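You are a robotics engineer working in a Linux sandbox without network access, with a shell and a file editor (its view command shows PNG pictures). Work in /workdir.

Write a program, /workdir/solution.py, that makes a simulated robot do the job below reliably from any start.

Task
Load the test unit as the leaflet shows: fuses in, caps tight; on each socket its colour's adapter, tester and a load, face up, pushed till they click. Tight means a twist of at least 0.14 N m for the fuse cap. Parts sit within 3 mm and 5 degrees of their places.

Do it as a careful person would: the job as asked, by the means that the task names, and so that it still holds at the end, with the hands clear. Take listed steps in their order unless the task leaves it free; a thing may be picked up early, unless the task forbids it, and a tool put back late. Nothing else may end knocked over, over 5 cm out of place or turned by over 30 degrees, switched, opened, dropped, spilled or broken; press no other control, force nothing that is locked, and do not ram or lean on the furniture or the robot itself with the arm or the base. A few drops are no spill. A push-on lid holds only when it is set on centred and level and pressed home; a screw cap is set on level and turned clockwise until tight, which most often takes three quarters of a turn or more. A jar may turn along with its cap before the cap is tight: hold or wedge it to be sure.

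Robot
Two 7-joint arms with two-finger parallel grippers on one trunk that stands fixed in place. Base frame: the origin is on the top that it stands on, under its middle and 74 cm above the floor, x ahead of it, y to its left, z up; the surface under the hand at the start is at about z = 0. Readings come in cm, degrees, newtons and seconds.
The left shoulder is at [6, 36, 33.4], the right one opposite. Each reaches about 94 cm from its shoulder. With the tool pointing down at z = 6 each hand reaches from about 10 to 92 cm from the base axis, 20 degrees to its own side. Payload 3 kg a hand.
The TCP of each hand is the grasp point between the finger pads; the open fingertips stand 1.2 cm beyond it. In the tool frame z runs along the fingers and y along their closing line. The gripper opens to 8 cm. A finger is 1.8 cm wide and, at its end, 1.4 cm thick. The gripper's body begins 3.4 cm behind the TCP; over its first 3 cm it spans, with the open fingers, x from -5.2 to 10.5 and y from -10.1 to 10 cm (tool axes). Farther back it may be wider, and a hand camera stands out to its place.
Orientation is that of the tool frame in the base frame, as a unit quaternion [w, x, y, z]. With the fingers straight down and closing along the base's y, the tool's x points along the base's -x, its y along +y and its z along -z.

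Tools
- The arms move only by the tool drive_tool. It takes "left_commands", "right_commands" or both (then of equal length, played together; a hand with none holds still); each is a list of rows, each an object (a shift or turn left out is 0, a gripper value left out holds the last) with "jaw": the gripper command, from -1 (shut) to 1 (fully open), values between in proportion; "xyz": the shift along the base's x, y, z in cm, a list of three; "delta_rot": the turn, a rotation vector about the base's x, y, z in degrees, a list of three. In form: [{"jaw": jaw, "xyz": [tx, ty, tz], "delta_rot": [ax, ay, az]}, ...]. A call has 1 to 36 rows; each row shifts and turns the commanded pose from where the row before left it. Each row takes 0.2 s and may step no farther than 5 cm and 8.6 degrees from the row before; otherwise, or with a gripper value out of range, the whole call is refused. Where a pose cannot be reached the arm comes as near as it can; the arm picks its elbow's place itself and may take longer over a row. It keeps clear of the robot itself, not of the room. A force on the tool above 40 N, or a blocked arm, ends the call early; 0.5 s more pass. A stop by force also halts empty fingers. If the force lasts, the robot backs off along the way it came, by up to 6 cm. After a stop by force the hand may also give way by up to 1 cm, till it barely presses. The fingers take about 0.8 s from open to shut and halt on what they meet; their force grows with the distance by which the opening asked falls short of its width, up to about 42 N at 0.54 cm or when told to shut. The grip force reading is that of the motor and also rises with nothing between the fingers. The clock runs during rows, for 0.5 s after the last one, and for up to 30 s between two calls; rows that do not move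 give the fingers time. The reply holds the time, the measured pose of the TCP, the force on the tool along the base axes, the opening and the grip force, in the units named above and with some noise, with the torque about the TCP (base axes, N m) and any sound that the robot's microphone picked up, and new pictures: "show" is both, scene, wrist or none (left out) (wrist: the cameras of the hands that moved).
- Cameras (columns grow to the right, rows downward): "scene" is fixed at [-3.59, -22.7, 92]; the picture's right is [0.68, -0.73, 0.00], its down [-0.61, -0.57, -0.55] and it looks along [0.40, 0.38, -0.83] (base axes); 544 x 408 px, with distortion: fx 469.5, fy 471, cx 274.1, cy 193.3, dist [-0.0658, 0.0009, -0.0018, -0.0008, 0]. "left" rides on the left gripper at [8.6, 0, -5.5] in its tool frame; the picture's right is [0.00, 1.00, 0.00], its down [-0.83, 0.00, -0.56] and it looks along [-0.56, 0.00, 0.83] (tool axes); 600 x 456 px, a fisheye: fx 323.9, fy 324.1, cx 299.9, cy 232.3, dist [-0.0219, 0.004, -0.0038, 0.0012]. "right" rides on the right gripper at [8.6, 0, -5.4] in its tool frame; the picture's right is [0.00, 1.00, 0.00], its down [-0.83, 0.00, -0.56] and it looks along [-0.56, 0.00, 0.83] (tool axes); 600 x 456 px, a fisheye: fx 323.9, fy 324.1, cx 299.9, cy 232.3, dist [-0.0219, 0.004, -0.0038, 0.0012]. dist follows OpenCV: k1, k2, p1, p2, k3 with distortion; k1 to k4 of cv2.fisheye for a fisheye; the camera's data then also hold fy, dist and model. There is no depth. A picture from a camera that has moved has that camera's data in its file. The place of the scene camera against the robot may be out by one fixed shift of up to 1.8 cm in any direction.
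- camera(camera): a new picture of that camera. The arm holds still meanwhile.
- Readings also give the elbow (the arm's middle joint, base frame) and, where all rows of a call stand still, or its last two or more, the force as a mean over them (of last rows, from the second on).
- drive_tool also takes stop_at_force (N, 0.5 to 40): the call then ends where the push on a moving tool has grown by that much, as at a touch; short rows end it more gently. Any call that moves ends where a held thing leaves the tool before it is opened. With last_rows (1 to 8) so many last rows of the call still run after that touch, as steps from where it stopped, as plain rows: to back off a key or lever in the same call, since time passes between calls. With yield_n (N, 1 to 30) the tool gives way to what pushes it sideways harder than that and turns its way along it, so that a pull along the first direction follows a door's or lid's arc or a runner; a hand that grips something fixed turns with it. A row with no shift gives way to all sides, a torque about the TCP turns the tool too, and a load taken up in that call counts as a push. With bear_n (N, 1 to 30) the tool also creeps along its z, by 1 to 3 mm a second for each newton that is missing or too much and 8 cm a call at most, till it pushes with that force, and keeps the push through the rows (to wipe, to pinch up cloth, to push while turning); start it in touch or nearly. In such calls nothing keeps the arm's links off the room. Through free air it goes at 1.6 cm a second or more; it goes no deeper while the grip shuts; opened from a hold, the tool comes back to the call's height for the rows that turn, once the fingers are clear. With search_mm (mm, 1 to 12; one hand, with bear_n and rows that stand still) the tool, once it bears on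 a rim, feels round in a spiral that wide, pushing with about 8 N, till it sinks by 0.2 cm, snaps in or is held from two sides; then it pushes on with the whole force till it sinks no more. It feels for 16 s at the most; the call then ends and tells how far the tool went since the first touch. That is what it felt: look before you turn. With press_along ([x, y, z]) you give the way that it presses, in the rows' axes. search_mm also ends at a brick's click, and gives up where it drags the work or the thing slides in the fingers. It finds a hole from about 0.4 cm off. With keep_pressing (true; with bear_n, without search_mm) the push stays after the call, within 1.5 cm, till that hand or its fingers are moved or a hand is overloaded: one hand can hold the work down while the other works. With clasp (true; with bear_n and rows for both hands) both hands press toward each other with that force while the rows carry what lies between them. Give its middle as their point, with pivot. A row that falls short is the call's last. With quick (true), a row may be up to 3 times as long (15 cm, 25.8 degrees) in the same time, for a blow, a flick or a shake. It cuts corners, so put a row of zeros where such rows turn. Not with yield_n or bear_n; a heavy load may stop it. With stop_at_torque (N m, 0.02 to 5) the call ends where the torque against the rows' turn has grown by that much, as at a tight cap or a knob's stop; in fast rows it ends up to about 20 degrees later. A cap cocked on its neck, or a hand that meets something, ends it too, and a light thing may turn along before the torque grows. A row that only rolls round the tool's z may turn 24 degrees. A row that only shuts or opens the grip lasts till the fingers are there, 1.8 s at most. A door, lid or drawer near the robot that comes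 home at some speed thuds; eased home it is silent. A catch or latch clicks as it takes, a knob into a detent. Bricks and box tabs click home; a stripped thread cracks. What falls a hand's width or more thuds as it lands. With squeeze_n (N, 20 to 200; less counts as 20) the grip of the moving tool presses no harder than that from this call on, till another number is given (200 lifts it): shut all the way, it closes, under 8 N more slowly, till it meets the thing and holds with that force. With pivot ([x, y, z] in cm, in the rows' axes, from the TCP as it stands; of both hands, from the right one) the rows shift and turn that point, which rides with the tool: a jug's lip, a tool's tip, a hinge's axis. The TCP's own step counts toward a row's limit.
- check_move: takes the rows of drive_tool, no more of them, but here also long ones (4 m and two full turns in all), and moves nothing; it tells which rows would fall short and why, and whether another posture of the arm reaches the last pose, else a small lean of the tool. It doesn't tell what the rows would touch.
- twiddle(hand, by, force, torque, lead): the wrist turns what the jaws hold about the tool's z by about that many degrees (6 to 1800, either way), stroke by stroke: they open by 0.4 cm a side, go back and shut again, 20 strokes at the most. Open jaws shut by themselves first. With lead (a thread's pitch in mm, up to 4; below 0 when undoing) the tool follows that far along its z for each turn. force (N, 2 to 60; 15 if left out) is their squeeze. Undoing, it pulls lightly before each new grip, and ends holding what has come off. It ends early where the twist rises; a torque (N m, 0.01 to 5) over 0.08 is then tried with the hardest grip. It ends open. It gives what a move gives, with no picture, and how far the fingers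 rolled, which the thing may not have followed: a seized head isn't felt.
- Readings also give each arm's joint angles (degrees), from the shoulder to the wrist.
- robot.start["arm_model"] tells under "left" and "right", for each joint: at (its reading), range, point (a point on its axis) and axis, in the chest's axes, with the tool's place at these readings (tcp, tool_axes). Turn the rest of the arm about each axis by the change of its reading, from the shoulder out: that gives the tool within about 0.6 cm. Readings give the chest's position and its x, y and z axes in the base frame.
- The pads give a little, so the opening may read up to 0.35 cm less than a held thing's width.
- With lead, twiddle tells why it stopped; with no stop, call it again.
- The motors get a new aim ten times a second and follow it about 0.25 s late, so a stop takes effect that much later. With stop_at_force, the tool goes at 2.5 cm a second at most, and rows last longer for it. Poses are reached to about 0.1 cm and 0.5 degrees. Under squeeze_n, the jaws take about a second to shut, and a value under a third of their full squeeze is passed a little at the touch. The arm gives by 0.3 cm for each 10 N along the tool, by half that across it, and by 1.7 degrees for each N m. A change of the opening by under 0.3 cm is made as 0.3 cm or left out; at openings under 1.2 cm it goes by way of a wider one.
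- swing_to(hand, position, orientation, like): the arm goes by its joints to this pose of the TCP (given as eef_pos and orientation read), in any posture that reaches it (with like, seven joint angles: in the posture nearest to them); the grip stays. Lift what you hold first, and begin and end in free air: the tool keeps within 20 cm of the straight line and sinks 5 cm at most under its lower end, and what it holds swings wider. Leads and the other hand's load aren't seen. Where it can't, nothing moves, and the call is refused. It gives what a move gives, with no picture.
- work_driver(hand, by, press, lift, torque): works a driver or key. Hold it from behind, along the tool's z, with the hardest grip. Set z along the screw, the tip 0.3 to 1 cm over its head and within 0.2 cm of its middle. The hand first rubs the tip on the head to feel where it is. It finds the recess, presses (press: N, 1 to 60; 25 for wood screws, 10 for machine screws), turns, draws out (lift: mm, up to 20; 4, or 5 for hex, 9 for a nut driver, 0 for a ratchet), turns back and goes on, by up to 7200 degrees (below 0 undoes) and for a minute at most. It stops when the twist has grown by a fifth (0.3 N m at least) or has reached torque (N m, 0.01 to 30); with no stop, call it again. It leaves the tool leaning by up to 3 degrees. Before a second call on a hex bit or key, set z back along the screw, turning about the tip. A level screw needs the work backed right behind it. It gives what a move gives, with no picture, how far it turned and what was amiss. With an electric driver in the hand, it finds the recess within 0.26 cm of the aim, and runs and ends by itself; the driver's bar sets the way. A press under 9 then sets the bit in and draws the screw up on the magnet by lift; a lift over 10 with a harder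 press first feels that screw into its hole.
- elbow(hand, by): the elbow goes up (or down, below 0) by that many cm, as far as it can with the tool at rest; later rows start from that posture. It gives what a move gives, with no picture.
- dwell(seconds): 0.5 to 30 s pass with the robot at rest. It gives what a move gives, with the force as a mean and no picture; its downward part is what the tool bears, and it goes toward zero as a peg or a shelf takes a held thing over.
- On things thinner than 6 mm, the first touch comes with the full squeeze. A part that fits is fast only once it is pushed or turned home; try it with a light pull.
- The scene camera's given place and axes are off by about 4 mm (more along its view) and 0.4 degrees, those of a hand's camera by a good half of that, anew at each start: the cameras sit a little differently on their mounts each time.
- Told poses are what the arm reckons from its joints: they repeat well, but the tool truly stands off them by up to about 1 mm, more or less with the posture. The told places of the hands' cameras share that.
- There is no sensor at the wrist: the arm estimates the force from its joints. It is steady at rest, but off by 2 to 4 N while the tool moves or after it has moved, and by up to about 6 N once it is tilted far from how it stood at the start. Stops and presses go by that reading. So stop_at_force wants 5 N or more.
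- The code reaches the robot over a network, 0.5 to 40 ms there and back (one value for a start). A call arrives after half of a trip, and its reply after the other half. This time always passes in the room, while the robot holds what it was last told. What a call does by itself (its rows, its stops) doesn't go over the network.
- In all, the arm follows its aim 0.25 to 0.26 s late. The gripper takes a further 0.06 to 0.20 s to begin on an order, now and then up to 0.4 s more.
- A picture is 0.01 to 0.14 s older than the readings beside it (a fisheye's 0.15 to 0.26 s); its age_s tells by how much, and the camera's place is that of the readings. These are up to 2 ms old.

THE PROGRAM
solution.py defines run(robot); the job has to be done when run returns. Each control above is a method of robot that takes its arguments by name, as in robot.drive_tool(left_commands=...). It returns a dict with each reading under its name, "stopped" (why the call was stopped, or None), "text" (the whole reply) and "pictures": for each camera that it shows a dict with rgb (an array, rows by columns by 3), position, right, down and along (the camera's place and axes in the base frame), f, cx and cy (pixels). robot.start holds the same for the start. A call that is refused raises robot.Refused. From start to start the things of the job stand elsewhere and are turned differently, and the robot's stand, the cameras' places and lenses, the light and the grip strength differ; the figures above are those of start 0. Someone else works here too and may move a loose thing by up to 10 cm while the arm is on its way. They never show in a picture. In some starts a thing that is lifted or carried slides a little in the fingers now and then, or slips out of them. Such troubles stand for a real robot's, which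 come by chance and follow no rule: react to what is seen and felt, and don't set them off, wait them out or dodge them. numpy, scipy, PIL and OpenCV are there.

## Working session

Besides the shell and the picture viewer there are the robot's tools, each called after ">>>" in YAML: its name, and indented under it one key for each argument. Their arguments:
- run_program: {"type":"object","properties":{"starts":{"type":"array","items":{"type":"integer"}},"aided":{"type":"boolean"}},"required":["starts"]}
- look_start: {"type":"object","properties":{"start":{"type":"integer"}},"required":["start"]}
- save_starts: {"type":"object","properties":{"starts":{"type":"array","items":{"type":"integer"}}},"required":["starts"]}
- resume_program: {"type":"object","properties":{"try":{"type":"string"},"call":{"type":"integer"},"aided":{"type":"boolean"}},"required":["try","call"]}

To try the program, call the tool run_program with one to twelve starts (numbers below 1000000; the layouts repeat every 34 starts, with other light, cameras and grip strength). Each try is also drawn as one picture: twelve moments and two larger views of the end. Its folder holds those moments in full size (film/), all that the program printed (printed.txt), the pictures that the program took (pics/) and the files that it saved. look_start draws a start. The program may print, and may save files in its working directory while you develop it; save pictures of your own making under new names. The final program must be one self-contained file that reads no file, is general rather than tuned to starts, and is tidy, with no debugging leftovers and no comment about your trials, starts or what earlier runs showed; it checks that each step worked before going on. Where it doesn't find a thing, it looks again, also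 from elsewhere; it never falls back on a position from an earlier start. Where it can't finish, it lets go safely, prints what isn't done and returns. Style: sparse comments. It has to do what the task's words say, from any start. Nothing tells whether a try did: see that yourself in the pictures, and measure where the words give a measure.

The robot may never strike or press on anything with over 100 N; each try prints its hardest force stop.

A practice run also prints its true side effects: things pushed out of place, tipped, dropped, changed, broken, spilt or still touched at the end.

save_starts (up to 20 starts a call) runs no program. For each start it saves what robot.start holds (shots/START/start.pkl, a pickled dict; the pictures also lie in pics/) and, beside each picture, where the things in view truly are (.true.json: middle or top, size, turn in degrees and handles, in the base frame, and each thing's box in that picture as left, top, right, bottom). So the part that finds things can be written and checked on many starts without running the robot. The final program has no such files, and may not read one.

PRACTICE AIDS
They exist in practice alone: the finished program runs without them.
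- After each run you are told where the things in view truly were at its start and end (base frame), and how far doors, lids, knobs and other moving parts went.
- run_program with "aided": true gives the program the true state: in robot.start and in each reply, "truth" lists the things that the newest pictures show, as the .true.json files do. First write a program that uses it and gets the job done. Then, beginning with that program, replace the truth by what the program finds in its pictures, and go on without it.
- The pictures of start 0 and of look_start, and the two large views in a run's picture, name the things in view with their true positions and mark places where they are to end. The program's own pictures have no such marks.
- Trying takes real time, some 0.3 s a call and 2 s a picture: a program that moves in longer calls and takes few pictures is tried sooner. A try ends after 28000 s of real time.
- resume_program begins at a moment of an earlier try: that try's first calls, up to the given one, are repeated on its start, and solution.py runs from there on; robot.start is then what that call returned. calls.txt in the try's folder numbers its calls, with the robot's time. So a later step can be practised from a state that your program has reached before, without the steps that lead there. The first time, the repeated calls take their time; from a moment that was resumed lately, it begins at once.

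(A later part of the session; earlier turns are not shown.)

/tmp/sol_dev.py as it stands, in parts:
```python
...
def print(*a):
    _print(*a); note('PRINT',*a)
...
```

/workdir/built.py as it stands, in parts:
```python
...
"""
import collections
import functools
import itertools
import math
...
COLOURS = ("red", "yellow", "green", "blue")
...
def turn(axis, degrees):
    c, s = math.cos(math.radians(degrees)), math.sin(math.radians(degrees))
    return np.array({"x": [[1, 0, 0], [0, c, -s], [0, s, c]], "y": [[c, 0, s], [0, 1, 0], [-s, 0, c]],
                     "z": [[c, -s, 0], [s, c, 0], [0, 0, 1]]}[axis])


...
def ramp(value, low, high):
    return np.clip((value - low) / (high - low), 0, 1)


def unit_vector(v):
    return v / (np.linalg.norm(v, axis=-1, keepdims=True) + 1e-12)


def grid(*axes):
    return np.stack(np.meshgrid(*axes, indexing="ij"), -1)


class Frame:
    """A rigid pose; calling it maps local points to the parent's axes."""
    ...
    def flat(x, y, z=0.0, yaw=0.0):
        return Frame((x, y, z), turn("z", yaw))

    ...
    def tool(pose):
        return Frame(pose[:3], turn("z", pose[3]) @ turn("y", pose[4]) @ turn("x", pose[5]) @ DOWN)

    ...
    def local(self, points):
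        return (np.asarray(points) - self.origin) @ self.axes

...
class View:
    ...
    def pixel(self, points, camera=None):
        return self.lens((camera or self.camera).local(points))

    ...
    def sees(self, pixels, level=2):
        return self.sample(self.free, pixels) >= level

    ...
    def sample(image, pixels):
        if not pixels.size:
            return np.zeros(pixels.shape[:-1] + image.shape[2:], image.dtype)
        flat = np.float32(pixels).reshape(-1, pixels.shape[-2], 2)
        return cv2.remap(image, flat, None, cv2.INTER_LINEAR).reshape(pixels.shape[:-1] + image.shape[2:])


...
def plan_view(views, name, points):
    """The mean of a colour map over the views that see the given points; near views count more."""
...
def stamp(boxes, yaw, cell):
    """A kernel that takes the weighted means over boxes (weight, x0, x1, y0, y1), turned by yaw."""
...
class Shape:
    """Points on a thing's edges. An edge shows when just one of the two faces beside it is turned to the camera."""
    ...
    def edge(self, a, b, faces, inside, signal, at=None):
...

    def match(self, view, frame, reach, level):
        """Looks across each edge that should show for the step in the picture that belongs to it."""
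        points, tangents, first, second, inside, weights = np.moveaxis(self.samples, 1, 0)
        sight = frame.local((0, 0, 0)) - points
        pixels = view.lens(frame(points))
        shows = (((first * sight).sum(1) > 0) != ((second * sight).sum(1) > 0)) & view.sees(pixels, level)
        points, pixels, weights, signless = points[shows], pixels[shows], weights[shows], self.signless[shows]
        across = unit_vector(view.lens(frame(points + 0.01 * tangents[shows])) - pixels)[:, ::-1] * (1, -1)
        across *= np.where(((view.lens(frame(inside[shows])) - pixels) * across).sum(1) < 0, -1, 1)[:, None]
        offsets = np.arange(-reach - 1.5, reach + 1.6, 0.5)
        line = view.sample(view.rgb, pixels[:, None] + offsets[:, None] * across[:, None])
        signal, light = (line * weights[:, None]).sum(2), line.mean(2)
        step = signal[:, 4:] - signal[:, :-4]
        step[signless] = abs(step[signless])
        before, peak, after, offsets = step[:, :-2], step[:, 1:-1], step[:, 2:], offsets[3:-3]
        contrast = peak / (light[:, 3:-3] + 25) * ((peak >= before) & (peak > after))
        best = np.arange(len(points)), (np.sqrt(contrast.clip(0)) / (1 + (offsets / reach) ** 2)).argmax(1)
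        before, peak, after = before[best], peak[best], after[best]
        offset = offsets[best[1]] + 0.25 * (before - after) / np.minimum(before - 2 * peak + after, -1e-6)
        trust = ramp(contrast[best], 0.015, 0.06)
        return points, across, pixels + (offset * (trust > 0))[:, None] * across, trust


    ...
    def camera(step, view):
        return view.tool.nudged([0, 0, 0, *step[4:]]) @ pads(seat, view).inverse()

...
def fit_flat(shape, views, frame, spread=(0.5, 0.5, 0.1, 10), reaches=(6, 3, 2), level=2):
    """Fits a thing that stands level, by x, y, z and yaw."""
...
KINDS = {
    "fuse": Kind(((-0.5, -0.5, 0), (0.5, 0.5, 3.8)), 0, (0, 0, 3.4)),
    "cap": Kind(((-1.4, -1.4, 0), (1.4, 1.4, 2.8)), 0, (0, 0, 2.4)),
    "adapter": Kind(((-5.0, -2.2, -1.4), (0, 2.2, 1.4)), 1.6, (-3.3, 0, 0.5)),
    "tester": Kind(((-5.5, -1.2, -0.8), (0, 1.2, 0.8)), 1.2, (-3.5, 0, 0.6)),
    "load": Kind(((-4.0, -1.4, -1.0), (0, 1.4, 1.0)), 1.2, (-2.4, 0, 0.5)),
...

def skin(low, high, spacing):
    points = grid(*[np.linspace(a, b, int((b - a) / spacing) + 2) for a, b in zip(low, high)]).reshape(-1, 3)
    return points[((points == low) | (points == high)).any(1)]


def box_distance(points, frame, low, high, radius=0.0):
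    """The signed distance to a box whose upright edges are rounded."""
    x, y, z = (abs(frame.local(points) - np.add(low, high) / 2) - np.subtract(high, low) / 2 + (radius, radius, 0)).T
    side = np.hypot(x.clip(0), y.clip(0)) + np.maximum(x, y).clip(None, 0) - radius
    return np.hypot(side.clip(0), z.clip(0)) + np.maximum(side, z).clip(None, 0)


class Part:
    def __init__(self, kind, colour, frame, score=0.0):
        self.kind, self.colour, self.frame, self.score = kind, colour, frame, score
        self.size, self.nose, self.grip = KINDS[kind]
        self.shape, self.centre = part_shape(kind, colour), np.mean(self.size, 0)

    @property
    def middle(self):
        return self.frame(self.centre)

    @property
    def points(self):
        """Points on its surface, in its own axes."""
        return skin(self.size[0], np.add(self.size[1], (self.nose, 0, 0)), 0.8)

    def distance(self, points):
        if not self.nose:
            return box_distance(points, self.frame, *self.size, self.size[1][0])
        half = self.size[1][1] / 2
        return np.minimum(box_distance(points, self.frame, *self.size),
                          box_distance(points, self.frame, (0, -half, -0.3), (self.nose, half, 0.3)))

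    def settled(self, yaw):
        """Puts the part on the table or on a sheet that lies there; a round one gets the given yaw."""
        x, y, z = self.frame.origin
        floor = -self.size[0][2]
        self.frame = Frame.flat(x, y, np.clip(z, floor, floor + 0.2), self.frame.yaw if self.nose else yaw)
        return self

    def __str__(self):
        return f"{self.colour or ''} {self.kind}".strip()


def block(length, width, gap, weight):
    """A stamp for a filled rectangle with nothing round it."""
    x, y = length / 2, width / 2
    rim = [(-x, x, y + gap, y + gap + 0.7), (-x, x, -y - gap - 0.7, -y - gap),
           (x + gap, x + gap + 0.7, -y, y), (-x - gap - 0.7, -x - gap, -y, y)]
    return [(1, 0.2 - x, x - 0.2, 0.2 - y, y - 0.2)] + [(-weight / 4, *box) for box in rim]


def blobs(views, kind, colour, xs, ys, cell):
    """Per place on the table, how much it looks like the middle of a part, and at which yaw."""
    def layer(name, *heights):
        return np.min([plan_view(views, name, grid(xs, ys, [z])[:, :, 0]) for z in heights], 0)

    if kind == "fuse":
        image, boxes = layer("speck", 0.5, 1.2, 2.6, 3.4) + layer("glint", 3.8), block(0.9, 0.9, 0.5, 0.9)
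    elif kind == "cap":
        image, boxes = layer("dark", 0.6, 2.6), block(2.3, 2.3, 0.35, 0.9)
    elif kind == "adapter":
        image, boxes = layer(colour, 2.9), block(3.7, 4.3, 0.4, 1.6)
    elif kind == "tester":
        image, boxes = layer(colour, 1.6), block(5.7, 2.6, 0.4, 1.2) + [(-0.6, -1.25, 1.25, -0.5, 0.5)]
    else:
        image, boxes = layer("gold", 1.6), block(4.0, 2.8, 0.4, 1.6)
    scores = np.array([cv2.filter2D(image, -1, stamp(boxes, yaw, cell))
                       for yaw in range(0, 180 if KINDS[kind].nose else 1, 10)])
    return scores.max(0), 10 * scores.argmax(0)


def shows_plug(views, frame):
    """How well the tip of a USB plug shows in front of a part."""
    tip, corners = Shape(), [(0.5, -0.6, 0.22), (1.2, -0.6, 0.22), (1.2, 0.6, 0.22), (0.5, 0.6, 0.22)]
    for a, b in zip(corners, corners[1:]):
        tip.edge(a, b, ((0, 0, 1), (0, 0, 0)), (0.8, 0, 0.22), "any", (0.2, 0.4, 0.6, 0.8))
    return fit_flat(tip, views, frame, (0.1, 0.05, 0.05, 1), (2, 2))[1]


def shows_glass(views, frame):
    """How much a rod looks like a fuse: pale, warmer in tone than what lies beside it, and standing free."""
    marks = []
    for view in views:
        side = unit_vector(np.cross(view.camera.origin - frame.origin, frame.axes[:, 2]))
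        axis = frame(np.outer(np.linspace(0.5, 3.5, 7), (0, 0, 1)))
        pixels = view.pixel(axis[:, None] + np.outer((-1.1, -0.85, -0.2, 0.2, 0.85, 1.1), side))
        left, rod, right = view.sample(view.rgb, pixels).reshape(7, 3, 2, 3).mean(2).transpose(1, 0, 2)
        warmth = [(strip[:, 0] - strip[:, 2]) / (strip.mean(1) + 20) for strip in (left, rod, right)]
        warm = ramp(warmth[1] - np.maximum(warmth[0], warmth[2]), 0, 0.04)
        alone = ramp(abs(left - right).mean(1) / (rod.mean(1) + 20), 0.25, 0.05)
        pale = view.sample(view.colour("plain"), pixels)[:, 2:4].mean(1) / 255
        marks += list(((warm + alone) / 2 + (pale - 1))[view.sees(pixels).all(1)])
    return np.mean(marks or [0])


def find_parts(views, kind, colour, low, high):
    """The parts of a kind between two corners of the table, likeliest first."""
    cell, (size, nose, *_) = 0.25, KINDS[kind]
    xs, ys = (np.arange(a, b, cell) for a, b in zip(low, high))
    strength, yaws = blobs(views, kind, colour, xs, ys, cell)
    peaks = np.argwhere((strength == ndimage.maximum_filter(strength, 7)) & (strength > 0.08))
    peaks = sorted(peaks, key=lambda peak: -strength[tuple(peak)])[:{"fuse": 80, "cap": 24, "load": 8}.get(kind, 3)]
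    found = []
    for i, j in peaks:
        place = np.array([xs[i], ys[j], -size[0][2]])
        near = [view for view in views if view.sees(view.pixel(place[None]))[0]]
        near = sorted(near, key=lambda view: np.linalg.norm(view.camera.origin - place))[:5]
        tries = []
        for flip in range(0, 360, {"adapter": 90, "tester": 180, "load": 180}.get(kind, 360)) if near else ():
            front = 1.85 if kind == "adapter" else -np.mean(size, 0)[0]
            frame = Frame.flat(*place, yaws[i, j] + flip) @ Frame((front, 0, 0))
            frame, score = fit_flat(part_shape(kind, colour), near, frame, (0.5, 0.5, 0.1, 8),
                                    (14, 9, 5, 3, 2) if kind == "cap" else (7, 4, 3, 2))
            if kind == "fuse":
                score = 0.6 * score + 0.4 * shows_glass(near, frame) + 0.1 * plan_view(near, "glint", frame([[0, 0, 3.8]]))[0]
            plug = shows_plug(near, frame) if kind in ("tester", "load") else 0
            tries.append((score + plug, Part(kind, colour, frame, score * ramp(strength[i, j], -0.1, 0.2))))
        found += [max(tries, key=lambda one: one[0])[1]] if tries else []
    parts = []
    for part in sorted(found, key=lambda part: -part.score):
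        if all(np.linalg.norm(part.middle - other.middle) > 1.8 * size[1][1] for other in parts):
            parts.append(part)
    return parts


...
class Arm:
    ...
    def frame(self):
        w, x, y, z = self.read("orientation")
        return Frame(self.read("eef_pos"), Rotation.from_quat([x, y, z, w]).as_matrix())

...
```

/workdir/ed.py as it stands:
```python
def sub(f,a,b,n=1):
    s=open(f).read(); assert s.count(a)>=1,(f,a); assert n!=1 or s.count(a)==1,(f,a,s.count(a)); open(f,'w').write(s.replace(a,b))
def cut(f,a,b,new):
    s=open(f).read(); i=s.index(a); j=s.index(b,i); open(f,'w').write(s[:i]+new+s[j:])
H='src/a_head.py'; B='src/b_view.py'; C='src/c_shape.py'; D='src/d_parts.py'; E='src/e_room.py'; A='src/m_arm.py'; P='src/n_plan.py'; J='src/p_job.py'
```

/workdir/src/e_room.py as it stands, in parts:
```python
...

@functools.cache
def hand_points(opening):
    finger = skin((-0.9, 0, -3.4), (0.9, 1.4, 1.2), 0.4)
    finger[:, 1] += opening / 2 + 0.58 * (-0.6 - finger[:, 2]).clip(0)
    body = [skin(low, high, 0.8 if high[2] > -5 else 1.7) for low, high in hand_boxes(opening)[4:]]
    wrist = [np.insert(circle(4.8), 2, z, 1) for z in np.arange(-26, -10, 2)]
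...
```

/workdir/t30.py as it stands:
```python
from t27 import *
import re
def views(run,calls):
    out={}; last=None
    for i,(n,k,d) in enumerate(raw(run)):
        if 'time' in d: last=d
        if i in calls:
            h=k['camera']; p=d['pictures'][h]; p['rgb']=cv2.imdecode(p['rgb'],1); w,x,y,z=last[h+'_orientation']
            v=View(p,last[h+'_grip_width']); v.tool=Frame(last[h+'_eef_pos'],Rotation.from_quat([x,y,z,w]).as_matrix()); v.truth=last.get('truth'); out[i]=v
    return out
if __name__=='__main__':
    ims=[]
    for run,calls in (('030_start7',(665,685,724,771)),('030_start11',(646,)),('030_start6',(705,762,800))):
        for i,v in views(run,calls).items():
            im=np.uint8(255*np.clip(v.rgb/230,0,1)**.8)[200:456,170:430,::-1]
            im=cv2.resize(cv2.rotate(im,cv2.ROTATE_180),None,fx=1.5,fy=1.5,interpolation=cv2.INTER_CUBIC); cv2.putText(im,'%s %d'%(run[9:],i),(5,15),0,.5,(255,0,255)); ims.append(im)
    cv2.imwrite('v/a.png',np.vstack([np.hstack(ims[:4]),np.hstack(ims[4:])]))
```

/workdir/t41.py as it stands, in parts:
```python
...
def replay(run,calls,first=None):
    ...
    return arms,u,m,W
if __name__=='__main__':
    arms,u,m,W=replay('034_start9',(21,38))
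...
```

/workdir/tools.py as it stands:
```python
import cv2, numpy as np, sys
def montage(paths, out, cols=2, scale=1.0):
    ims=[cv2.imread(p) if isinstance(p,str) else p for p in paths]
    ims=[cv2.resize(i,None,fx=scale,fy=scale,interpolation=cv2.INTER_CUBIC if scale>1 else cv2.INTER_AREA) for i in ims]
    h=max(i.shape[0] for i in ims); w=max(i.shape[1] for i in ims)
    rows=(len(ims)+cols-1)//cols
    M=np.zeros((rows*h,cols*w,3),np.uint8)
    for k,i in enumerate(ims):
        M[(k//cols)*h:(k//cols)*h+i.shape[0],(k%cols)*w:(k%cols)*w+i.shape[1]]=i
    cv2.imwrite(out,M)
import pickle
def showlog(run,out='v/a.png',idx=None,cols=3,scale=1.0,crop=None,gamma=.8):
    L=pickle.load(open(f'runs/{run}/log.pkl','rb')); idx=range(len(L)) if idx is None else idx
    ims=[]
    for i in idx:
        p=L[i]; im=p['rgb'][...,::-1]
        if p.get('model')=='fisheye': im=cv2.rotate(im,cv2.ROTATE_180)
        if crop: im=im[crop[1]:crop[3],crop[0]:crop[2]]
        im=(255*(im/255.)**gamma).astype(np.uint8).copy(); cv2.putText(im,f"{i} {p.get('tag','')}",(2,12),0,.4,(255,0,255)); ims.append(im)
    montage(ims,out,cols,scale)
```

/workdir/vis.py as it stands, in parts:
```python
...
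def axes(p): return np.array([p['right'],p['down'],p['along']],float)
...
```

```bash
cd /workdir && cat ld.py; cat > t44.py <<'E'
from t41 import *
# truth at the end of scramble runs and call ranges
for run in sys.argv[1:]:
    L=[l for l in open(f'runs/{run}/log.txt') if 'SURVEY' in l or 'CLOSE' in l or ' part ' in l]
    print(run,' | '.join(l.split()[0]+' '+' '.join(l.split()[2:5])[:14] for l in L))
    a=int(L[0].split()[0]); T={}
    for i,(n,k,d) in enumerate(raw(run)):
        if i>a:
            for t in d.get('truth',[]):
                if t['name'][:4] in('powe','usb ','load'): T[t['name'],tuple(np.round(t['centre'][:2]))]=t
    for t in T.values(): print('  ',t['name'][:5],t['centre'],t['size'],t['yaw'],t.get('tilt'),{k:v for k,v in t.items() if k not in('name','centre','size','yaw','tilt','box')} if run.endswith('t1') else '')
E
python3 t44.py 040_start1 040_start2 040_start3 040_start5 | cut -c1-260
```

```text
import glob,sys,types
def source(): return ''.join(open(f).read() for f in sorted(glob.glob('/workdir/src/*.py')))
import os
if open('/workdir/built.py').read()!=source(): open('/workdir/built.py','w').write(source())
sys.path.insert(0,'/workdir')
from built import *
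import pickle,time,json
from tools import montage
np.set_printoptions(precision=2,suppress=True,linewidth=200)
def rec(run):
    f=open(glob.glob(f'/workdir/runs/{run}*/rec.pkl')[0] if '_' not in run else f'/workdir/runs/{run}/rec.pkl','rb'); out=[]
    while True:
        try: n,k,d=pickle.load(f)
        except EOFError: return out
        for p in (d.get('pictures') or {}).values(): p['rgb']=cv2.imdecode(p['rgb'],1)
        out.append((n,k,d))
def pics(R): return [p for n,k,d in R if n=='camera' for p in d['pictures'].values()]
def show(v,rot=True):
    im=np.uint8(np.clip(v.rgb*(.6+.2*v.free[...,None]),0,255))[...,::-1]
    return cv2.rotate(im,cv2.ROTATE_180) if rot else im.copy()
def truths(R,upto=None):
    T={}
    for n,k,d in R[:upto]:
        for t in d.get('truth') or []: T[(t['name'],tuple(t['centre']))]=t
    return list(T.values())
def survey(run,n=9):
    R=rec(run); idx=[i for i,r in enumerate(R) if r[0]=='camera'][:n]
    V=[]
    for i in idx:
        h=R[i][1]['camera']; d=[x[2] for x in R[:i] if 'time' in x[2]][-1]; w,x,y,z=d[h+'_orientation']
        v=View(R[i][2]['pictures'][h],d[h+'_grip_width']); v.tool=Frame(d[h+'_eef_pos'],Rotation.from_quat([x,y,z,w]).as_matrix()); V.append(v)
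    return V,truths(R,idx[-1]+1),R
RUNS=sorted([p.split('/')[-2] for p in glob.glob('/workdir/runs/02[4567]*/rec.pkl')],key=lambda r:int(r.split('start')[1]))
def looks(run,skip=9):
    R=rec(run); last=R[0][2]; out=[]
    for i,(n,k,d) in enumerate(R):
        if 'time' in d: last=d
        if n=='camera':
            h=k['camera']; w,x,y,z=last[h+'_orientation']
            out.append((d['pictures'][h],Frame(last[h+'_eef_pos'],Rotation.from_quat([x,y,z,w]).as_matrix()),last[h+'_grip_width'],last.get('truth')))
    return out[skip:]

def calibrated(run):
    V,T,R=survey(run)
    y=min((20,-20,30),key=lambda y:abs(y-np.mean([t['centre'][1] for t in T if t['name']=='power adapter'])+23.5))
    u,m,sup=calibrate(V,Frame.flat(45.3,y+.3))
    for v in V: v.camera=v.told@m
    return V,T,u,m,sup
def overlay(v,shape,F,level=2,k=3,crop=True,reach=3,pad=25):
    "F in camera axes"
    P,A,Tg,w=shape.match(v,F,reach,level); px=v.lens(F(P))
    im=cv2.resize(np.uint8(255*np.clip(v.rgb/230,0,1)**.7)[...,::-1],None,fx=k,fy=k,interpolation=cv2.INTER_CUBIC)
    for p,t in zip(px,w): cv2.circle(im,tuple(np.int32((p+.5)*k).tolist()),1,(255,0,255) if t>.5 else (255,255,0),-1)
    if crop and len(px):
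        a=np.int32(np.maximum(px.min(0)-pad,0)*k); b=np.int32((px.max(0)+pad)*k); im=im[a[1]:b[1],a[0]:b[0]]
    return cv2.rotate(im,cv2.ROTATE_180)
def R_(n): return [r for r in RUNS if r.endswith('start%d'%n)][0]
def ortho(V,lo,hi,z,cell=.1):
    P=grid(np.arange(lo[0],hi[0],cell),np.arange(lo[1],hi[1],cell),[z])[:,:,0]; tot=0; W=1e-3
    for v in V:
        px=v.pixel(P); w=v.sees(px)*(900/((P-v.camera.origin)**2).sum(-1))**3; tot=tot+v.sample(v.rgb,px)*w[...,None]; W=W+w
    return np.uint8(np.clip(tot/W[...,None]*1.2,0,255))[::-1,::-1,::-1].copy()
def draw(im,p,hi,cell=.1,col=(255,0,255),txt=''):
    (x0,y0,_),(x1,y1,_)=p.size; Q=p.frame([(x0,y0,0),(x1,y0,0),(x1+p.nose,0,0),(x1,y1,0),(x0,y1,0)])[:,:2]
    q=np.int32((np.array(hi)-Q)[:,::-1]/cell); cv2.polylines(im,[q],True,col,1); cv2.putText(im,txt,tuple(q.max(0).tolist()),0,.4,col)
040_start1 162 SURVEY | 181 CLOSE | 181 part load [38. | 188 part green tes | 196 part green ada | 204 part load [31. | 212 part red adapt | 218 part blue test | 226 part blue adap | 235 part yellow te | 246 part red teste | 250 part load [23. | 258 part yello
   power [26.0, 19.2, 1.4] [4.4, 2.8, 6.6] -22.0 90 {'foot_top_z': [0.0, 2.8]}
   usb t [46.8, -16.5, 1.0] [2.4, 1.6, 6.6] -147.0 94 {'foot_top_z': [0.0, 2.1]}
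   load  [23.1, 10.1, 1.0] [2.8, 2.0, 5.2] -24.0 90 {'foot_top_z': [0.0, 2.0]}
   power [33.1, -7.6, 2.1] [4.4, 2.8, 6.6] -66.0 87 {'foot_top_z': [-0.2, 4.5]}
   usb t [27.0, 2.0, 1.2] [2.4, 1.6, 6.6] -9.0 90 {'foot_top_z': [0.0, 2.4]}
   load  [29.4, 12.4, 1.0] [2.8, 2.0, 5.2] -47.0 90 {'foot_top_z': [0.0, 2.0]}
   power [39.1, 13.4, 1.4] [4.4, 2.8, 6.6] 53.0 90 {'foot_top_z': [0.0, 2.8]}
   usb t [36.2, -3.2, 0.8] [2.4, 1.6, 6.6] -75.0 90 {'foot_top_z': [0.0, 1.6]}
   load  [38.4, 7.8, 1.0] [2.8, 2.0, 5.2] -123.0 90 {'foot_top_z': [0.0, 2.0]}
040_start2 159 SURVEY | 177 CLOSE | 177 part blue adap | 188 part load [34. | 196 part load [16. | 202 part load [41. | 209 part red teste | 213 part red adapt | 222 part green ada | 228 part blue test | 235 part yellow ad | 244 part green tes | 253 part load 
   power [33.3, -7.0, 2.2] [4.4, 2.8, 6.6] 175.0 90 
   usb t [32.0, -27.8, 0.8] [2.4, 1.6, 6.6] 71.0 90 
   load  [19.8, 0.5, 1.1] [2.8, 2.0, 5.2] 55.0 87 
   power [31.2, 4.0, 2.7] [4.4, 2.8, 6.6] 45.0 68 
   usb t [39.2, -38.5, 1.2] [2.4, 1.6, 6.6] 17.0 90 
   load  [44.6, -45.4, 1.0] [2.8, 2.0, 5.2] -103.0 90 
   power [30.0, -21.1, 1.4] [4.4, 2.8, 6.6] -133.0 90 
   usb t [41.9, -42.1, 0.8] [2.4, 1.6, 6.6] 84.0 90 
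   load  [52.7, -43.2, 1.0] [2.8, 2.0, 5.2] 2.0 90 
040_start3 171 SURVEY | 191 CLOSE | 191 part blue test | 199 part load [29. | 207 part load [38. | 213 part red adapt | 221 part yellow te | 229 part green ada | 237 part green tes | 241 part red teste | 248 part yellow ad | 255 part load [25. | 270 part blue 
   power [28.3, 0.5, 2.2] [4.4, 2.8, 6.6] -66.0 90 
   usb t [45.2, 39.2, 0.9] [2.4, 1.6, 6.6] -107.0 87 
   load  [14.8, 3.8, 1.0] [2.8, 2.0, 5.2] -92.0 90 
   power [18.8, -18.5, 2.1] [4.4, 2.8, 6.6] -167.0 88 
   usb t [7.4, 18.8, 0.8] [2.4, 1.6, 6.6] 16.0 90 
   load  [16.5, -10.9, 1.0] [2.8, 2.0, 5.2] -18.0 90 
   power [34.0, 26.2, 1.4] [4.4, 2.8, 6.6] -141.0 90 
   usb t [38.2, -2.9, 3.2] [2.4, 1.6, 6.6] -178.0 134 
   load  [35.8, -3.3, 1.4] [2.8, 2.0, 5.2] 17.0 90 
040_start5 168 SURVEY | 186 CLOSE | 186 part yellow te | 190 part load [22. | 198 part load [34. | 206 part green ada | 212 part red teste | 216 part blue test | 224 part load [44. | 228 part load [14. | 232 part blue adap | 241 part green tes | 249 part red a
   power [34.9, 10.1, 1.4] [4.4, 2.8, 6.6] -54.0 90 
   usb t [30.7, -15.3, 1.7] [2.4, 1.6, 6.6] 151.0 104 
   power [33.2, 32.0, 1.4] [4.4, 2.8, 6.6] 38.0 90 
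   usb t [20.5, 16.1, 0.8] [2.4, 1.6, 6.6] -97.0 90 
   load  [21.7, 13.0, 1.4] [2.8, 2.0, 5.2] -60.0 90 
   power [11.0, 1.1, 1.4] [4.4, 2.8, 6.6] 117.0 90 
   usb t [26.2, 6.3, 0.8] [2.4, 1.6, 6.6] 19.0 90 
   load  [38.5, -13.4, 1.0] [2.8, 2.0, 5.2] -53.0 90 
   power [30.8, 21.1, 3.3] [4.4, 2.8, 6.6] -161.0 180 
   load  [16.1, -9.5, 1.0] [2.8, 2.0, 5.2] 84.0 90 
```

```bash
cd /workdir && cat > t45.py <<'E'
from t41 import *
def scramble(run):
    L=[l for l in open(f'runs/{run}/log.txt') if 'SURVEY' in l or 'CLOSE' in l]
    a,b=[int(l.split()[0]) for l in L]; T={}
    for i,(n,k,d) in enumerate(raw(run)):
        if i>a:
            for t in d.get('truth',[]):
                if t['name'][:4] in('powe','usb ','load'): T[t['name'],tuple(np.round(t['centre'][:2]))]=t
    arms,u,m,W=replay(run,(a,400))
    return arms,u,m,W[:9],W[9:],list(T.values())
def crop(v,c,half=4.5,n=200):
    "a pinhole view straight at c"
    z=unit_vector(c-v.camera.origin); x=unit_vector(np.cross(z,(0,0,1))); y=np.cross(z,x)
    g=grid(*[np.linspace(-half,half,n)]*2); P=c+g[...,:1]*y+g[...,1:]*x
    return np.uint8(255*np.clip(cv2.remap(v.rgb,np.float32(v.pixel(P)),None,cv2.INTER_CUBIC)/230,0,1)**.8)[...,::-1].copy()
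if __name__=='__main__':
    rows={}
    for run in ('040_start1','040_start2','040_start3','040_start5'):
        S=scramble(run); pickle.dump(S[1:],open(f'det/{run}.pkl','wb')); arms,u,m,V,C,T=S
        for t in T:
            c=np.array(t['centre']); near=sorted([v for v in V+C if v.sees(v.pixel(c[None]))[0]],key=lambda v:np.linalg.norm(v.camera.origin-c))[:2]
            ims=[crop(v,c,4,160) for v in near]; cv2.putText(ims[0],'%s z%.1f %d'%(run[9:],c[2],t['yaw']),(2,12),0,.45,(255,0,255))
            rows.setdefault(t['name'],[]).append(np.hstack(ims))
    for k,ims in rows.items():
        ims+=[ims[0]*0]*(-len(ims)%4); cv2.imwrite('v/%s.png'%k[:3],np.vstack([np.hstack(ims[i:i+4]) for i in range(0,len(ims),4)]))
E
python3 t45.py; python3 -c "
import cv2,numpy as np
cv2.imwrite('/workdir/v/a.png',np.vstack([cv2.imread('/workdir/v/%s.png'%k) for k in('pow','usb','loa')]))"
```

```text
(no output)
```

View /workdir/v/a.png

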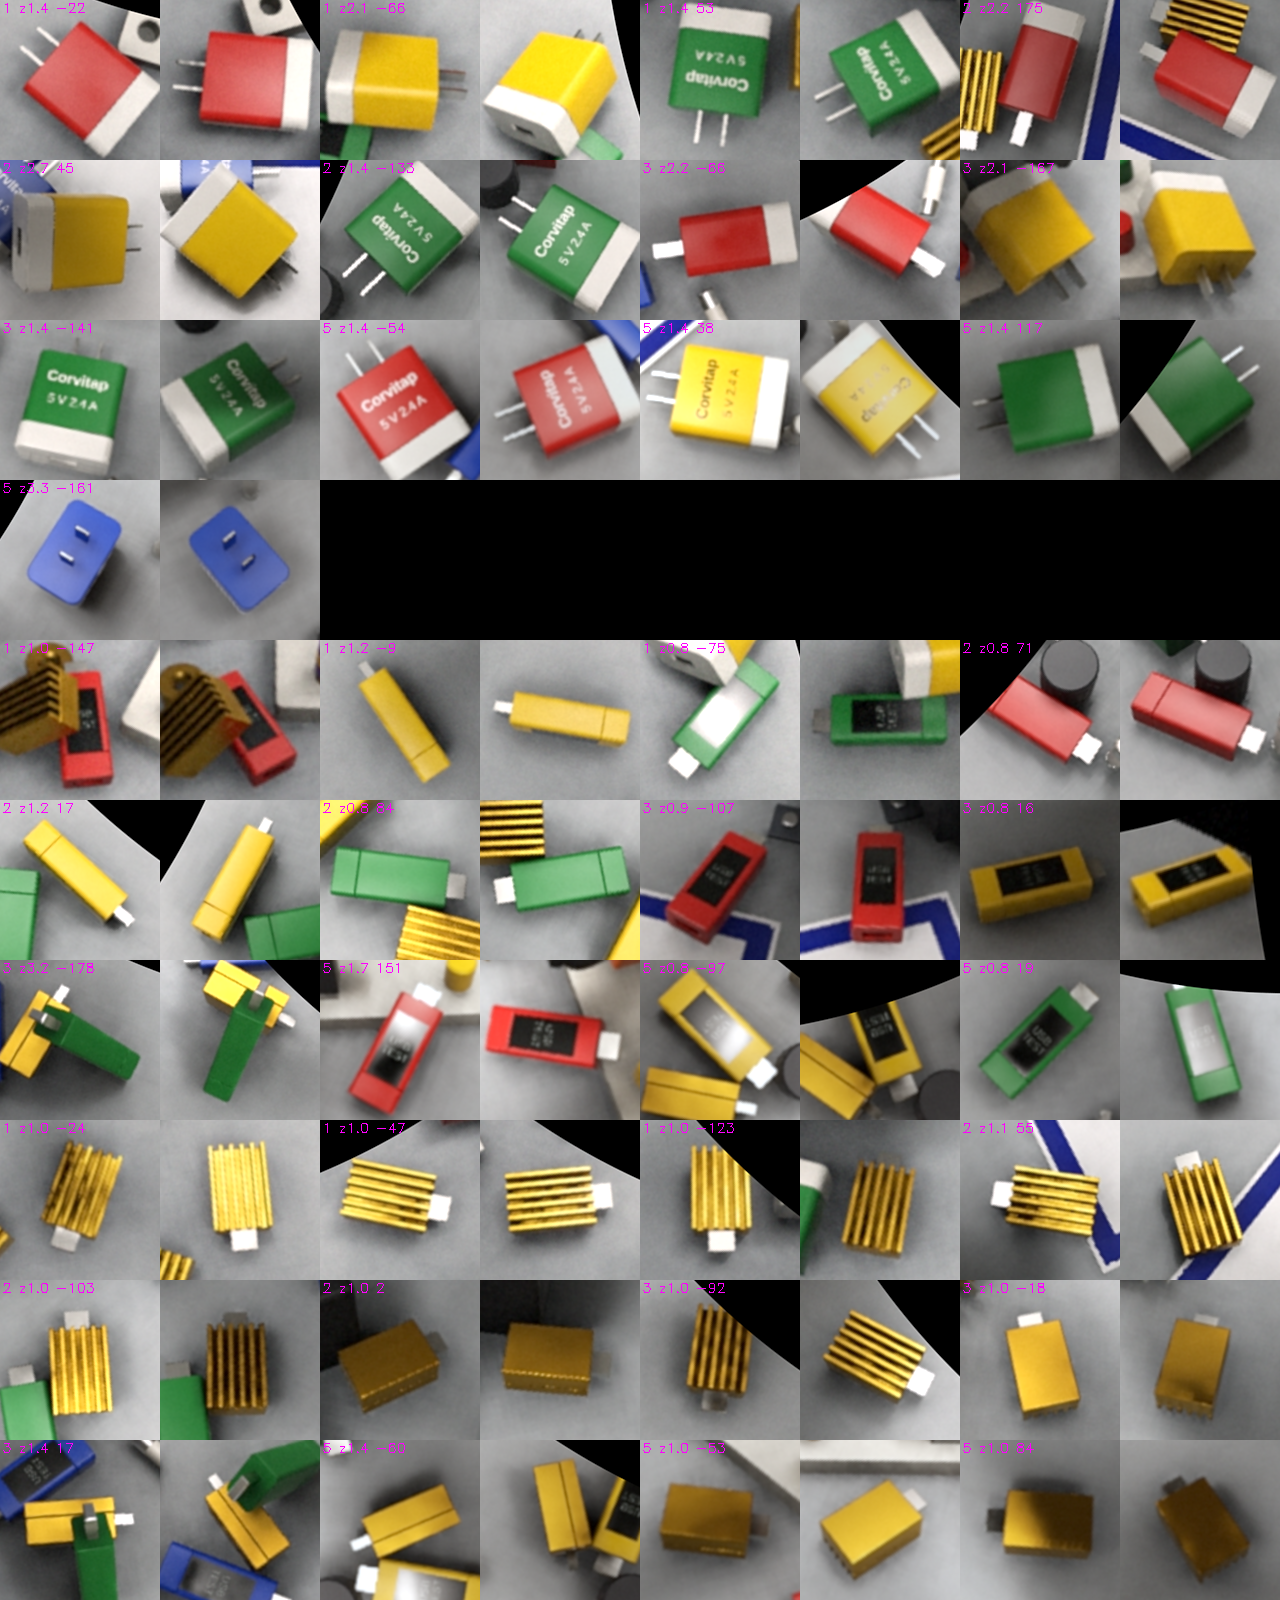

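```bash
cd /workdir && cp -r src src_v3 && cat > p1.py <<'E'
from ed import *
cut(D,'class Part:','def block(','''class Part:
    """A part in a level frame. A plug that has tumbled is rolled about that frame's x axis."""

    def __init__(self, kind, colour, frame, roll=0):
        self.kind, self.colour, self.frame, self.roll, self.score = kind, colour, frame, roll, 0.0
        _, self.nose, self.grip = KINDS[kind]

    @property
    def size(self):
        return lying_size(self.kind, self.roll)

    @property
    def shape(self):
        return part_shape(self.kind, self.colour).turned(turn("x", self.roll))

    @property
    def centre(self):
        return np.mean(self.size, 0)

    @property
    def middle(self):
        return self.frame(self.centre)

    @property
    def points(self):
        """Points on its surface, in its own axes."""
        return skin(self.size[0], np.add(self.size[1], (self.nose, 0, 0)), 0.8)

    def distance(self, points):
        if not self.nose:
            return box_distance(points, self.frame, *self.size, self.size[1][0])
        half = self.size[1][1] / 2
        return np.minimum(box_distance(points, self.frame, *self.size),
                          box_distance(points, self.frame, (0, -half, -0.3), (self.nose, half, 0.3)))

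    def settled(self, yaw):
        """Puts the part on the table or on a sheet that lies there; a round one gets the given yaw."""
        x, y, z = self.frame.origin
        floor = -self.size[0][2]
        self.frame = Frame.flat(x, y, np.clip(z, floor, floor + 0.2), self.frame.yaw if self.nose else yaw)
        return self

    def __str__(self):
        return f"{self.colour or ''} {self.kind}".strip()


''')
sub(D,'''def skin(low''','''def lying_size(kind, roll):
    return tuple((x, z, y) if roll % 180 else (x, y, z) for x, y, z in KINDS[kind].size)


def skin(low''')
sub(C,'''    def match(self''','''    def turned(self, axes):
        shape = copy.copy(self)
        shape.samples = np.concatenate([self.samples[:, :5] @ axes.T, self.samples[:, 5:]], 1)
        return shape

    def match(self''')
sub(H,'import collections\n','import collections\nimport copy\n')
cut(D,'def blobs(','def shows_plug','''def blobs(views, kind, colour, roll, xs, ys, cell):
    """Per place on the table, how much it looks like the middle of a part, and at which yaw."""
    def layer(name, *heights):
        return np.min([plan_view(views, name, grid(xs, ys, [z])[:, :, 0]) for z in heights], 0)

    _, width, height = np.ptp(lying_size(kind, roll), axis=0)
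    if kind == "fuse":
        image, boxes = layer("speck", 0.5, 1.2, 2.6, 3.4) + layer("glint", 3.8), block(0.9, 0.9, 0.5, 0.9)
    elif kind == "cap":
        image, boxes = layer("dark", 0.6, 2.6), block(2.3, 2.3, 0.35, 0.9)
    elif kind == "adapter":
        image, boxes = layer(colour, height + 0.1), block(3.7, width - 0.1, 0.4, 1.6)
    elif kind == "tester":
        display = [] if roll else [(-0.6, -1.25, 1.25, -0.5, 0.5)]
        image, boxes = layer(colour, height), block(5.7, width + 0.2, 0.4, 1.2) + display
    else:
        image, boxes = layer("gold", height - 0.4), block(4.0, width, 0.4, 1.6)
    scores = np.array([cv2.filter2D(image, -1, stamp(boxes, yaw, cell))
                       for yaw in range(0, 180 if KINDS[kind].nose else 1, 10)])
    return scores.max(0), 10 * scores.argmax(0)


''')
cut(D,'def shows_plug','def shows_glass','''def shows_plug(views, part):
    """How well the tip of a USB plug shows in front of a part."""
    half, top = (0.22, 0.6) if part.roll % 180 else (0.6, 0.22)
    tip, corners = Shape(), [(0.5, -half, top), (1.2, -half, top), (1.2, half, top), (0.5, half, top)]
    for a, b in zip(corners, corners[1:]):
        tip.edge(a, b, ((0, 0, 1), (0, 0, 0)), (0.8, 0, top), "any", (0.2, 0.4, 0.6, 0.8))
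    return fit_flat(tip, views, part.frame, (0.1, 0.05, 0.05, 1), (2, 2))[1]


def shows_face(views, part, roll):
    """Above 0 if print, display or fins show where this roll puts a plug's face, below 0 if it is plain there."""
    frame, (_, half, top) = part.frame @ Frame(axes=turn("x", roll)), KINDS[part.kind].size[1]
    face = frame(grid(np.arange(-3.4, -0.5, 0.05), np.arange(0.45 - half, half - 0.45, 0.05), [top])[:, :, 0])
    total, weights = 0, 1e-6
    for view in views:
        pixels, sight = view.pixel(face), frame.local(view.camera.origin) - (-2, 0, top)
        image = np.log(view.sample(view.rgb, pixels) + 25)
        detail = cv2.GaussianBlur(image, (0, 0), 1) - cv2.GaussianBlur(image, (0, 0), 3)
        weight = view.sees(pixels).all() * (max(0, unit_vector(sight)[2] - 0.25) * 100 / (sight @ sight)) ** 2
        total, weights = total + weight * math.log(detail.std() / PLAIN[part.kind] + 1e-3), weights + weight
    return total / weights


''')
cut(D,'def find_parts','    parts = []\n','''def find_parts(views, kind, colour, roll, low, high):
    """The parts of a kind that lie between two corners of the table with this roll, likeliest first."""
    cell, size = 0.25, lying_size(kind, roll)
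    xs, ys = (np.arange(a, b, cell) for a, b in zip(low, high))
    strength, yaws = blobs(views, kind, colour, roll, xs, ys, cell)
    peaks = np.argwhere((strength == ndimage.maximum_filter(strength, 7)) & (strength > 0.08))
    peaks = sorted(peaks, key=lambda peak: -strength[tuple(peak)])[:{"fuse": 80, "cap": 24, "load": 8}.get(kind, 3)]
    found = []
    for i, j in peaks:
        place = np.array([xs[i], ys[j], -size[0][2]])
        near = [view for view in views if view.sees(view.pixel(place[None]))[0]]
        near = sorted(near, key=lambda view: np.linalg.norm(view.camera.origin - place))[:5]
        tries = []
        for flip in range(0, 360, {"adapter": 90, "tester": 180, "load": 180}.get(kind, 360)) if near else ():
            front = 1.85 if kind == "adapter" else -np.mean(size, 0)[0]
            part = Part(kind, colour, Frame.flat(*place, yaws[i, j] + flip) @ Frame((front, 0, 0)), roll)
            part.frame, score = fit_flat(part.shape, near, part.frame, (0.5, 0.5, 0.1, 8),
                                         (14, 9, 5, 3, 2) if kind == "cap" else (7, 4, 3, 2))
            if kind == "fuse":
                glint = plan_view(near, "glint", part.frame([[0, 0, 3.8]]))[0]
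                score = 0.6 * score + 0.4 * shows_glass(near, part.frame) + 0.1 * glint
            part.score = score * ramp(strength[i, j], -0.1, 0.2)
            tries.append((score + (shows_plug(near, part) if kind in ("tester", "load") else 0), part))
        found += [max(tries, key=lambda one: one[0])[1]] if tries else []
''')
sub(D,'''}


@functools.cache
def part_shape''','''}
PLAIN = {"adapter": 0.01, "tester": 0.01, "load": 0.01}


@functools.cache
def part_shape''')
E
python3 p1.py && cat > t46.py <<'E'
from t45 import *
# pattern on recorded low looks (all face up) 
NAME={'powe':'adapter','usb ':'tester','load':'load'}
def from_truth(t,colour,roll=0,flip=0):
    k=NAME[t['name'][:4]]; s,n,_=KINDS[k]
    return Part(k,colour,Frame.flat(*t['centre'],t['yaw']+90+flip)@Frame((-(s[0][0]+n)/2,0,0)),roll)
if __name__=='__main__':
  out=[]
  for run in sorted(os.listdir('runs')):
    if run[:3] not in('030','036') : continue
    L=[l.split() for l in open(f'runs/{run}/log.txt')]; calls={}; 
    for l in L:
        if l[2]=='pick': who=l[3:5]
        if l[2]=='low' and l[3]=='1' and (who[0]=='load' or who[1] in('adapter','tester')): calls[int(l[0])]=who
    if not calls: continue
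    arms,u,m,_=replay(run,(0,60))
    for i,v in views(run,set(calls)).items():
        v.camera=v.told@m; who=calls[i]; T=[t for t in v.truth or [] if t['name'][:4] in NAME]
        if not T: continue
        t=min(T,key=lambda t:np.linalg.norm((t['centre']-v.tool((0,0,3.6)))[:2]))
        if NAME[t['name'][:4]] not in who or np.linalg.norm((t['centre']-v.tool((0,0,3.6)))[:2])>4: continue
        p=from_truth(t,who[0] if who[0]!='load' else None); p.frame,s=fit_flat(p.shape,[v],p.frame,(.3,.3,.07,3),(12,7,4,3,2))
        v.rgb=np.float16(v.rgb); out.append((run,i,v,p)); v.rgb=np.float32(v.rgb)
        v.rgb=cv2.imencode('.png',np.uint8(v.rgb.clip(0,255)))[1]
  pickle.dump(out,open('det/lows.pkl','wb')); print(len(out))
E
time python3 t46.py
```

```text
167
real	0m47.877s
user	0m46.796s
sys	0m0.916s
```

```bash
cd /workdir && cat > t47.py <<'E'
from t46 import *
import built
def lows():
    for run,i,v,p in pickle.load(open('det/lows.pkl','rb')):
        v.rgb=np.float32(cv2.imdecode(v.rgb,1)); yield run,i,v,p
def colour_of(V,t):
    c=np.array(t['centre']); 
    return None if t['name'][:4]=='load' else max(COLOURS,key=lambda n:plan_view(V,n,c+grid([-1,-.5,0,.5,1],[-1,-.5,0,.5,1],[.5])[:,:,0]).mean())
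def flats(run):
    u,m,V,C,T=pickle.load(open(f'det/{run}.pkl','rb')); out=[]
    for t in T:
        k=NAME[t['name'][:4]]; h=KINDS[k].size[1]
        if abs(t['tilt']-90)>3: continue
        col=colour_of(V,t)
        rolls=[0] if abs(t['centre'][2]-h[2])<.15 else [90] if abs(t['centre'][2]-h[1])<.05 else []
        for r in rolls:
            best=None
            for flip in (0,90,180,270):
                p=from_truth(t,col,180 if r==0 else r,flip); near=sorted([v for v in V+C if v.sees(v.pixel(p.middle[None]))[0]],key=lambda v:np.linalg.norm(v.camera.origin-p.middle))[:5]
                p.frame,s=fit_flat(p.shape,near,p.frame,(.2,.2,.07,2),(7,4,3,2)); s+=shows_plug(near,p) if k!='adapter' else 0
                if not best or s>best[0]: best=(s,flip,p)
            out.append((t,best[1],best[2]))
    return u,m,V,C,T,out
if __name__=='__main__':
    R={}
    for run,i,v,p in lows(): R.setdefault(str(p),[]).append(shows_face([v],p,0))
    for k in sorted(R): print(k,np.sort(R[k])[[0,1,2,len(R[k])//2,-1]],len(R[k]))
    for run in ('040_start1','040_start2','040_start3','040_start5'):
        u,m,V,C,T,out=flats(run)
        for t,flip,p in out:
            rs=(0,) if p.roll==180 else (90,-90)
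            print(run[9:],p,t['centre'][2],t['yaw'],'flip',flip,'survey',np.array([shows_face(V,p,r) for r in rs]),'close',*[np.array([shows_face([v],p,r) for v in C if np.linalg.norm(v.camera.origin-p.middle)<21 and shows_face([v],p,r)][:6]) for r in rs])
E
time python3 t47.py
```

```text
blue adapter [1.93 1.99 2.   2.04 2.3 ] 9
green adapter [1.95 1.96 1.97 2.06 2.52] 14
green tester [1.16 1.2  1.28 1.57 2.25] 13
load [1.04 1.12 2.11 2.75 3.67] 71
red adapter [1.94 2.06 2.08 2.19 2.64] 13
red tester [1.46 1.48 1.5  1.88 2.16] 14
yellow adapter [0.9  1.   1.03 1.3  1.54] 16
yellow tester [1.66 1.74 1.74 2.03 2.58] 17
1 red adapter 1.4 -22.0 flip 180 survey [0.18] close [0.21 0.19 0.65 0.49]
1 load 1.0 -24.0 flip 0 survey [2.15] close [1.53 2.91 2.53]
1 yellow tester 1.2 -9.0 flip 270 survey [0.8  1.54] close [] []
1 load 1.0 -47.0 flip 0 survey [2.4] close [3.02 3.14 3.35 3.48 3.31 2.84]
1 green adapter 1.4 53.0 flip 0 survey [1.7] close [2.29]
1 green tester 0.8 -75.0 flip 0 survey [0.74] close [2.31 2.11 0.83]
1 load 1.0 -123.0 flip 0 survey [2.43] close [2.94 2.79]
2 red adapter 2.2 175.0 flip 90 survey [ 1.75 -0.44] close [1.38] []
2 red tester 0.8 71.0 flip 180 survey [-0.37] close []
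2 load 1.1 55.0 flip 0 survey [2.74] close [3.03 3.32]
2 yellow tester 1.2 17.0 flip 180 survey [1.6 0. ] close [] []
2 load 1.0 -103.0 flip 0 survey [2.64] close [2.65]
2 green adapter 1.4 -133.0 flip 0 survey [1.74] close [2.22 2.03]
2 green tester 0.8 84.0 flip 180 survey [-0.74] close [-0.18 -0.51 -0.3 ]
2 load 1.0 2.0 flip 180 survey [-0.49] close []
3 red adapter 2.2 -66.0 flip 270 survey [0.25 0.94] close [] [0.62 1.31]
3 red tester 0.9 -107.0 flip 0 survey [1.99] close []
3 load 1.0 -92.0 flip 0 survey [2.16] close [3.38 3.26]
3 yellow tester 0.8 16.0 flip 0 survey [2.13] close []
3 load 1.0 -18.0 flip 180 survey [-0.58] close []
3 green adapter 1.4 -141.0 flip 0 survey [1.8] close [2.34]
3 load 1.4 17.0 flip 90 survey [1.53 1.34] close [1.47] []
5 red adapter 1.4 -54.0 flip 0 survey [1.54] close [2.11 1.63]
5 yellow adapter 1.4 38.0 flip 0 survey [0.68] close [1.26 0.84]
5 yellow tester 0.8 -97.0 flip 0 survey [1.22] close [1.03]
5 load 1.4 -60.0 flip 0 survey [0.33 1.24] close [] []
5 green adapter 1.4 117.0 flip 180 survey [-0.29] close [-0.18]
5 green tester 0.8 19.0 flip 0 survey [1.57] close [2.02 0.95]
5 load 1.0 -53.0 flip 180 survey [-0.88] close []
5 load 1.0 84.0 flip 180 survey [-0.22] close [0.46]
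real	0m10.471s
user	0m8.799s
sys	0m1.739s
```

```bash
cd /workdir && python3 - <<'E'
from ed import *
sub(D,'''        image = np.log(view.sample(view.rgb, pixels) + 25)
        detail = cv2.GaussianBlur(image, (0, 0), 1) - cv2.GaussianBlur(image, (0, 0), 3)
''','''        image = view.sample(view.rgb, pixels)
        detail = (cv2.GaussianBlur(image, (0, 0), 1) - cv2.GaussianBlur(image, (0, 0), 3)) / (image.max(2).mean() + 40)
''')
E
python3 t47.py | awk 'NR<=8 || /flip (180|90|270)/ || /yellow ad/ || /green tester/'
```

```text
blue adapter [1.58 1.59 1.62 1.65 1.96] 9
green adapter [1.66 1.67 1.75 1.79 2.2 ] 14
green tester [0.82 0.86 0.98 1.24 2.01] 13
load [0.4  0.6  1.59 2.37 3.28] 71
red adapter [1.41 1.47 1.49 1.59 1.88] 13
red tester [1.14 1.3  1.32 1.63 1.92] 14
yellow adapter [0.39 0.48 0.59 0.85 1.12] 16
yellow tester [1.39 1.5  1.54 1.88 2.39] 17
1 red adapter 1.4 -22.0 flip 180 survey [-0.67] close [-0.71 -0.89 -0.01 -0.6 ]
1 yellow tester 1.2 -9.0 flip 270 survey [0.5  1.33] close [] []
1 green tester 0.8 -75.0 flip 0 survey [0.58] close [2.01 1.85 0.47]
2 red adapter 2.2 175.0 flip 90 survey [ 1.39 -1.01] close [0.85] []
2 red tester 0.8 71.0 flip 180 survey [-0.95] close []
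2 yellow tester 1.2 17.0 flip 180 survey [1.08 0.  ] close [] []
2 green tester 0.8 84.0 flip 180 survey [-1.29] close [-0.74 -0.95 -0.75]
2 load 1.0 2.0 flip 180 survey [-1.3] close []
3 red adapter 2.2 -66.0 flip 270 survey [-0.19  0.46] close [] [0.42 0.92]
3 load 1.0 -18.0 flip 180 survey [-1.39] close []
3 load 1.4 17.0 flip 90 survey [1.2  0.92] close [0.99] []
5 yellow adapter 1.4 38.0 flip 0 survey [0.02] close [0.76 0.26]
5 green adapter 1.4 117.0 flip 180 survey [-0.89] close [-0.84]
5 green tester 0.8 19.0 flip 0 survey [1.33] close [1.67 0.68]
5 load 1.0 -53.0 flip 180 survey [-1.64] close []
5 load 1.0 84.0 flip 180 survey [-1.05] close [0.32]
```

```bash
cd /workdir && cat > t48.py <<'E'
from t47 import *
def patch(v,p):
    _,half,top=KINDS[p.kind].size[1]; P=p.frame(grid(np.arange(-5,.5,.04),np.arange(-2.4,2.4,.04),[top])[:,:,0])
    return np.uint8(np.clip(v.sample(v.rgb,v.pixel(P)),0,255))[...,::-1].copy()
def lab(im,t): cv2.putText(im,t,(2,12),0,.4,(255,0,255)); return im
L=[(shows_face([v],p,0),str(p),patch(v,p)) for run,i,v,p in lows()]; rows=[]
for k in('load','yellow adapter','green tester'):
    rows.append(np.hstack([lab(im,'%.2f'%s) for s,n,im in sorted([l for l in L if l[1]==k],key=lambda l:l[0])[:10]]))
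Q=[]
for run in ('040_start1','040_start2','040_start3','040_start5'):
    u,m,V,C,T,out=flats(run)
    for t,flip,p in out:
        if p.roll==180 and flip==180: Q+=[(shows_face([v],p,0),patch(v,p)) for v in V+C if shows_face([v],p,0) and np.linalg.norm(v.camera.origin-p.middle)<32]
rows.append(np.hstack([lab(im,'%.2f'%s) for s,im in sorted(Q,key=lambda q:-q[0])[:10]]))
cv2.imwrite('v/a.png',np.vstack(rows))
E
python3 t48.py
```

```text
(no output)
```

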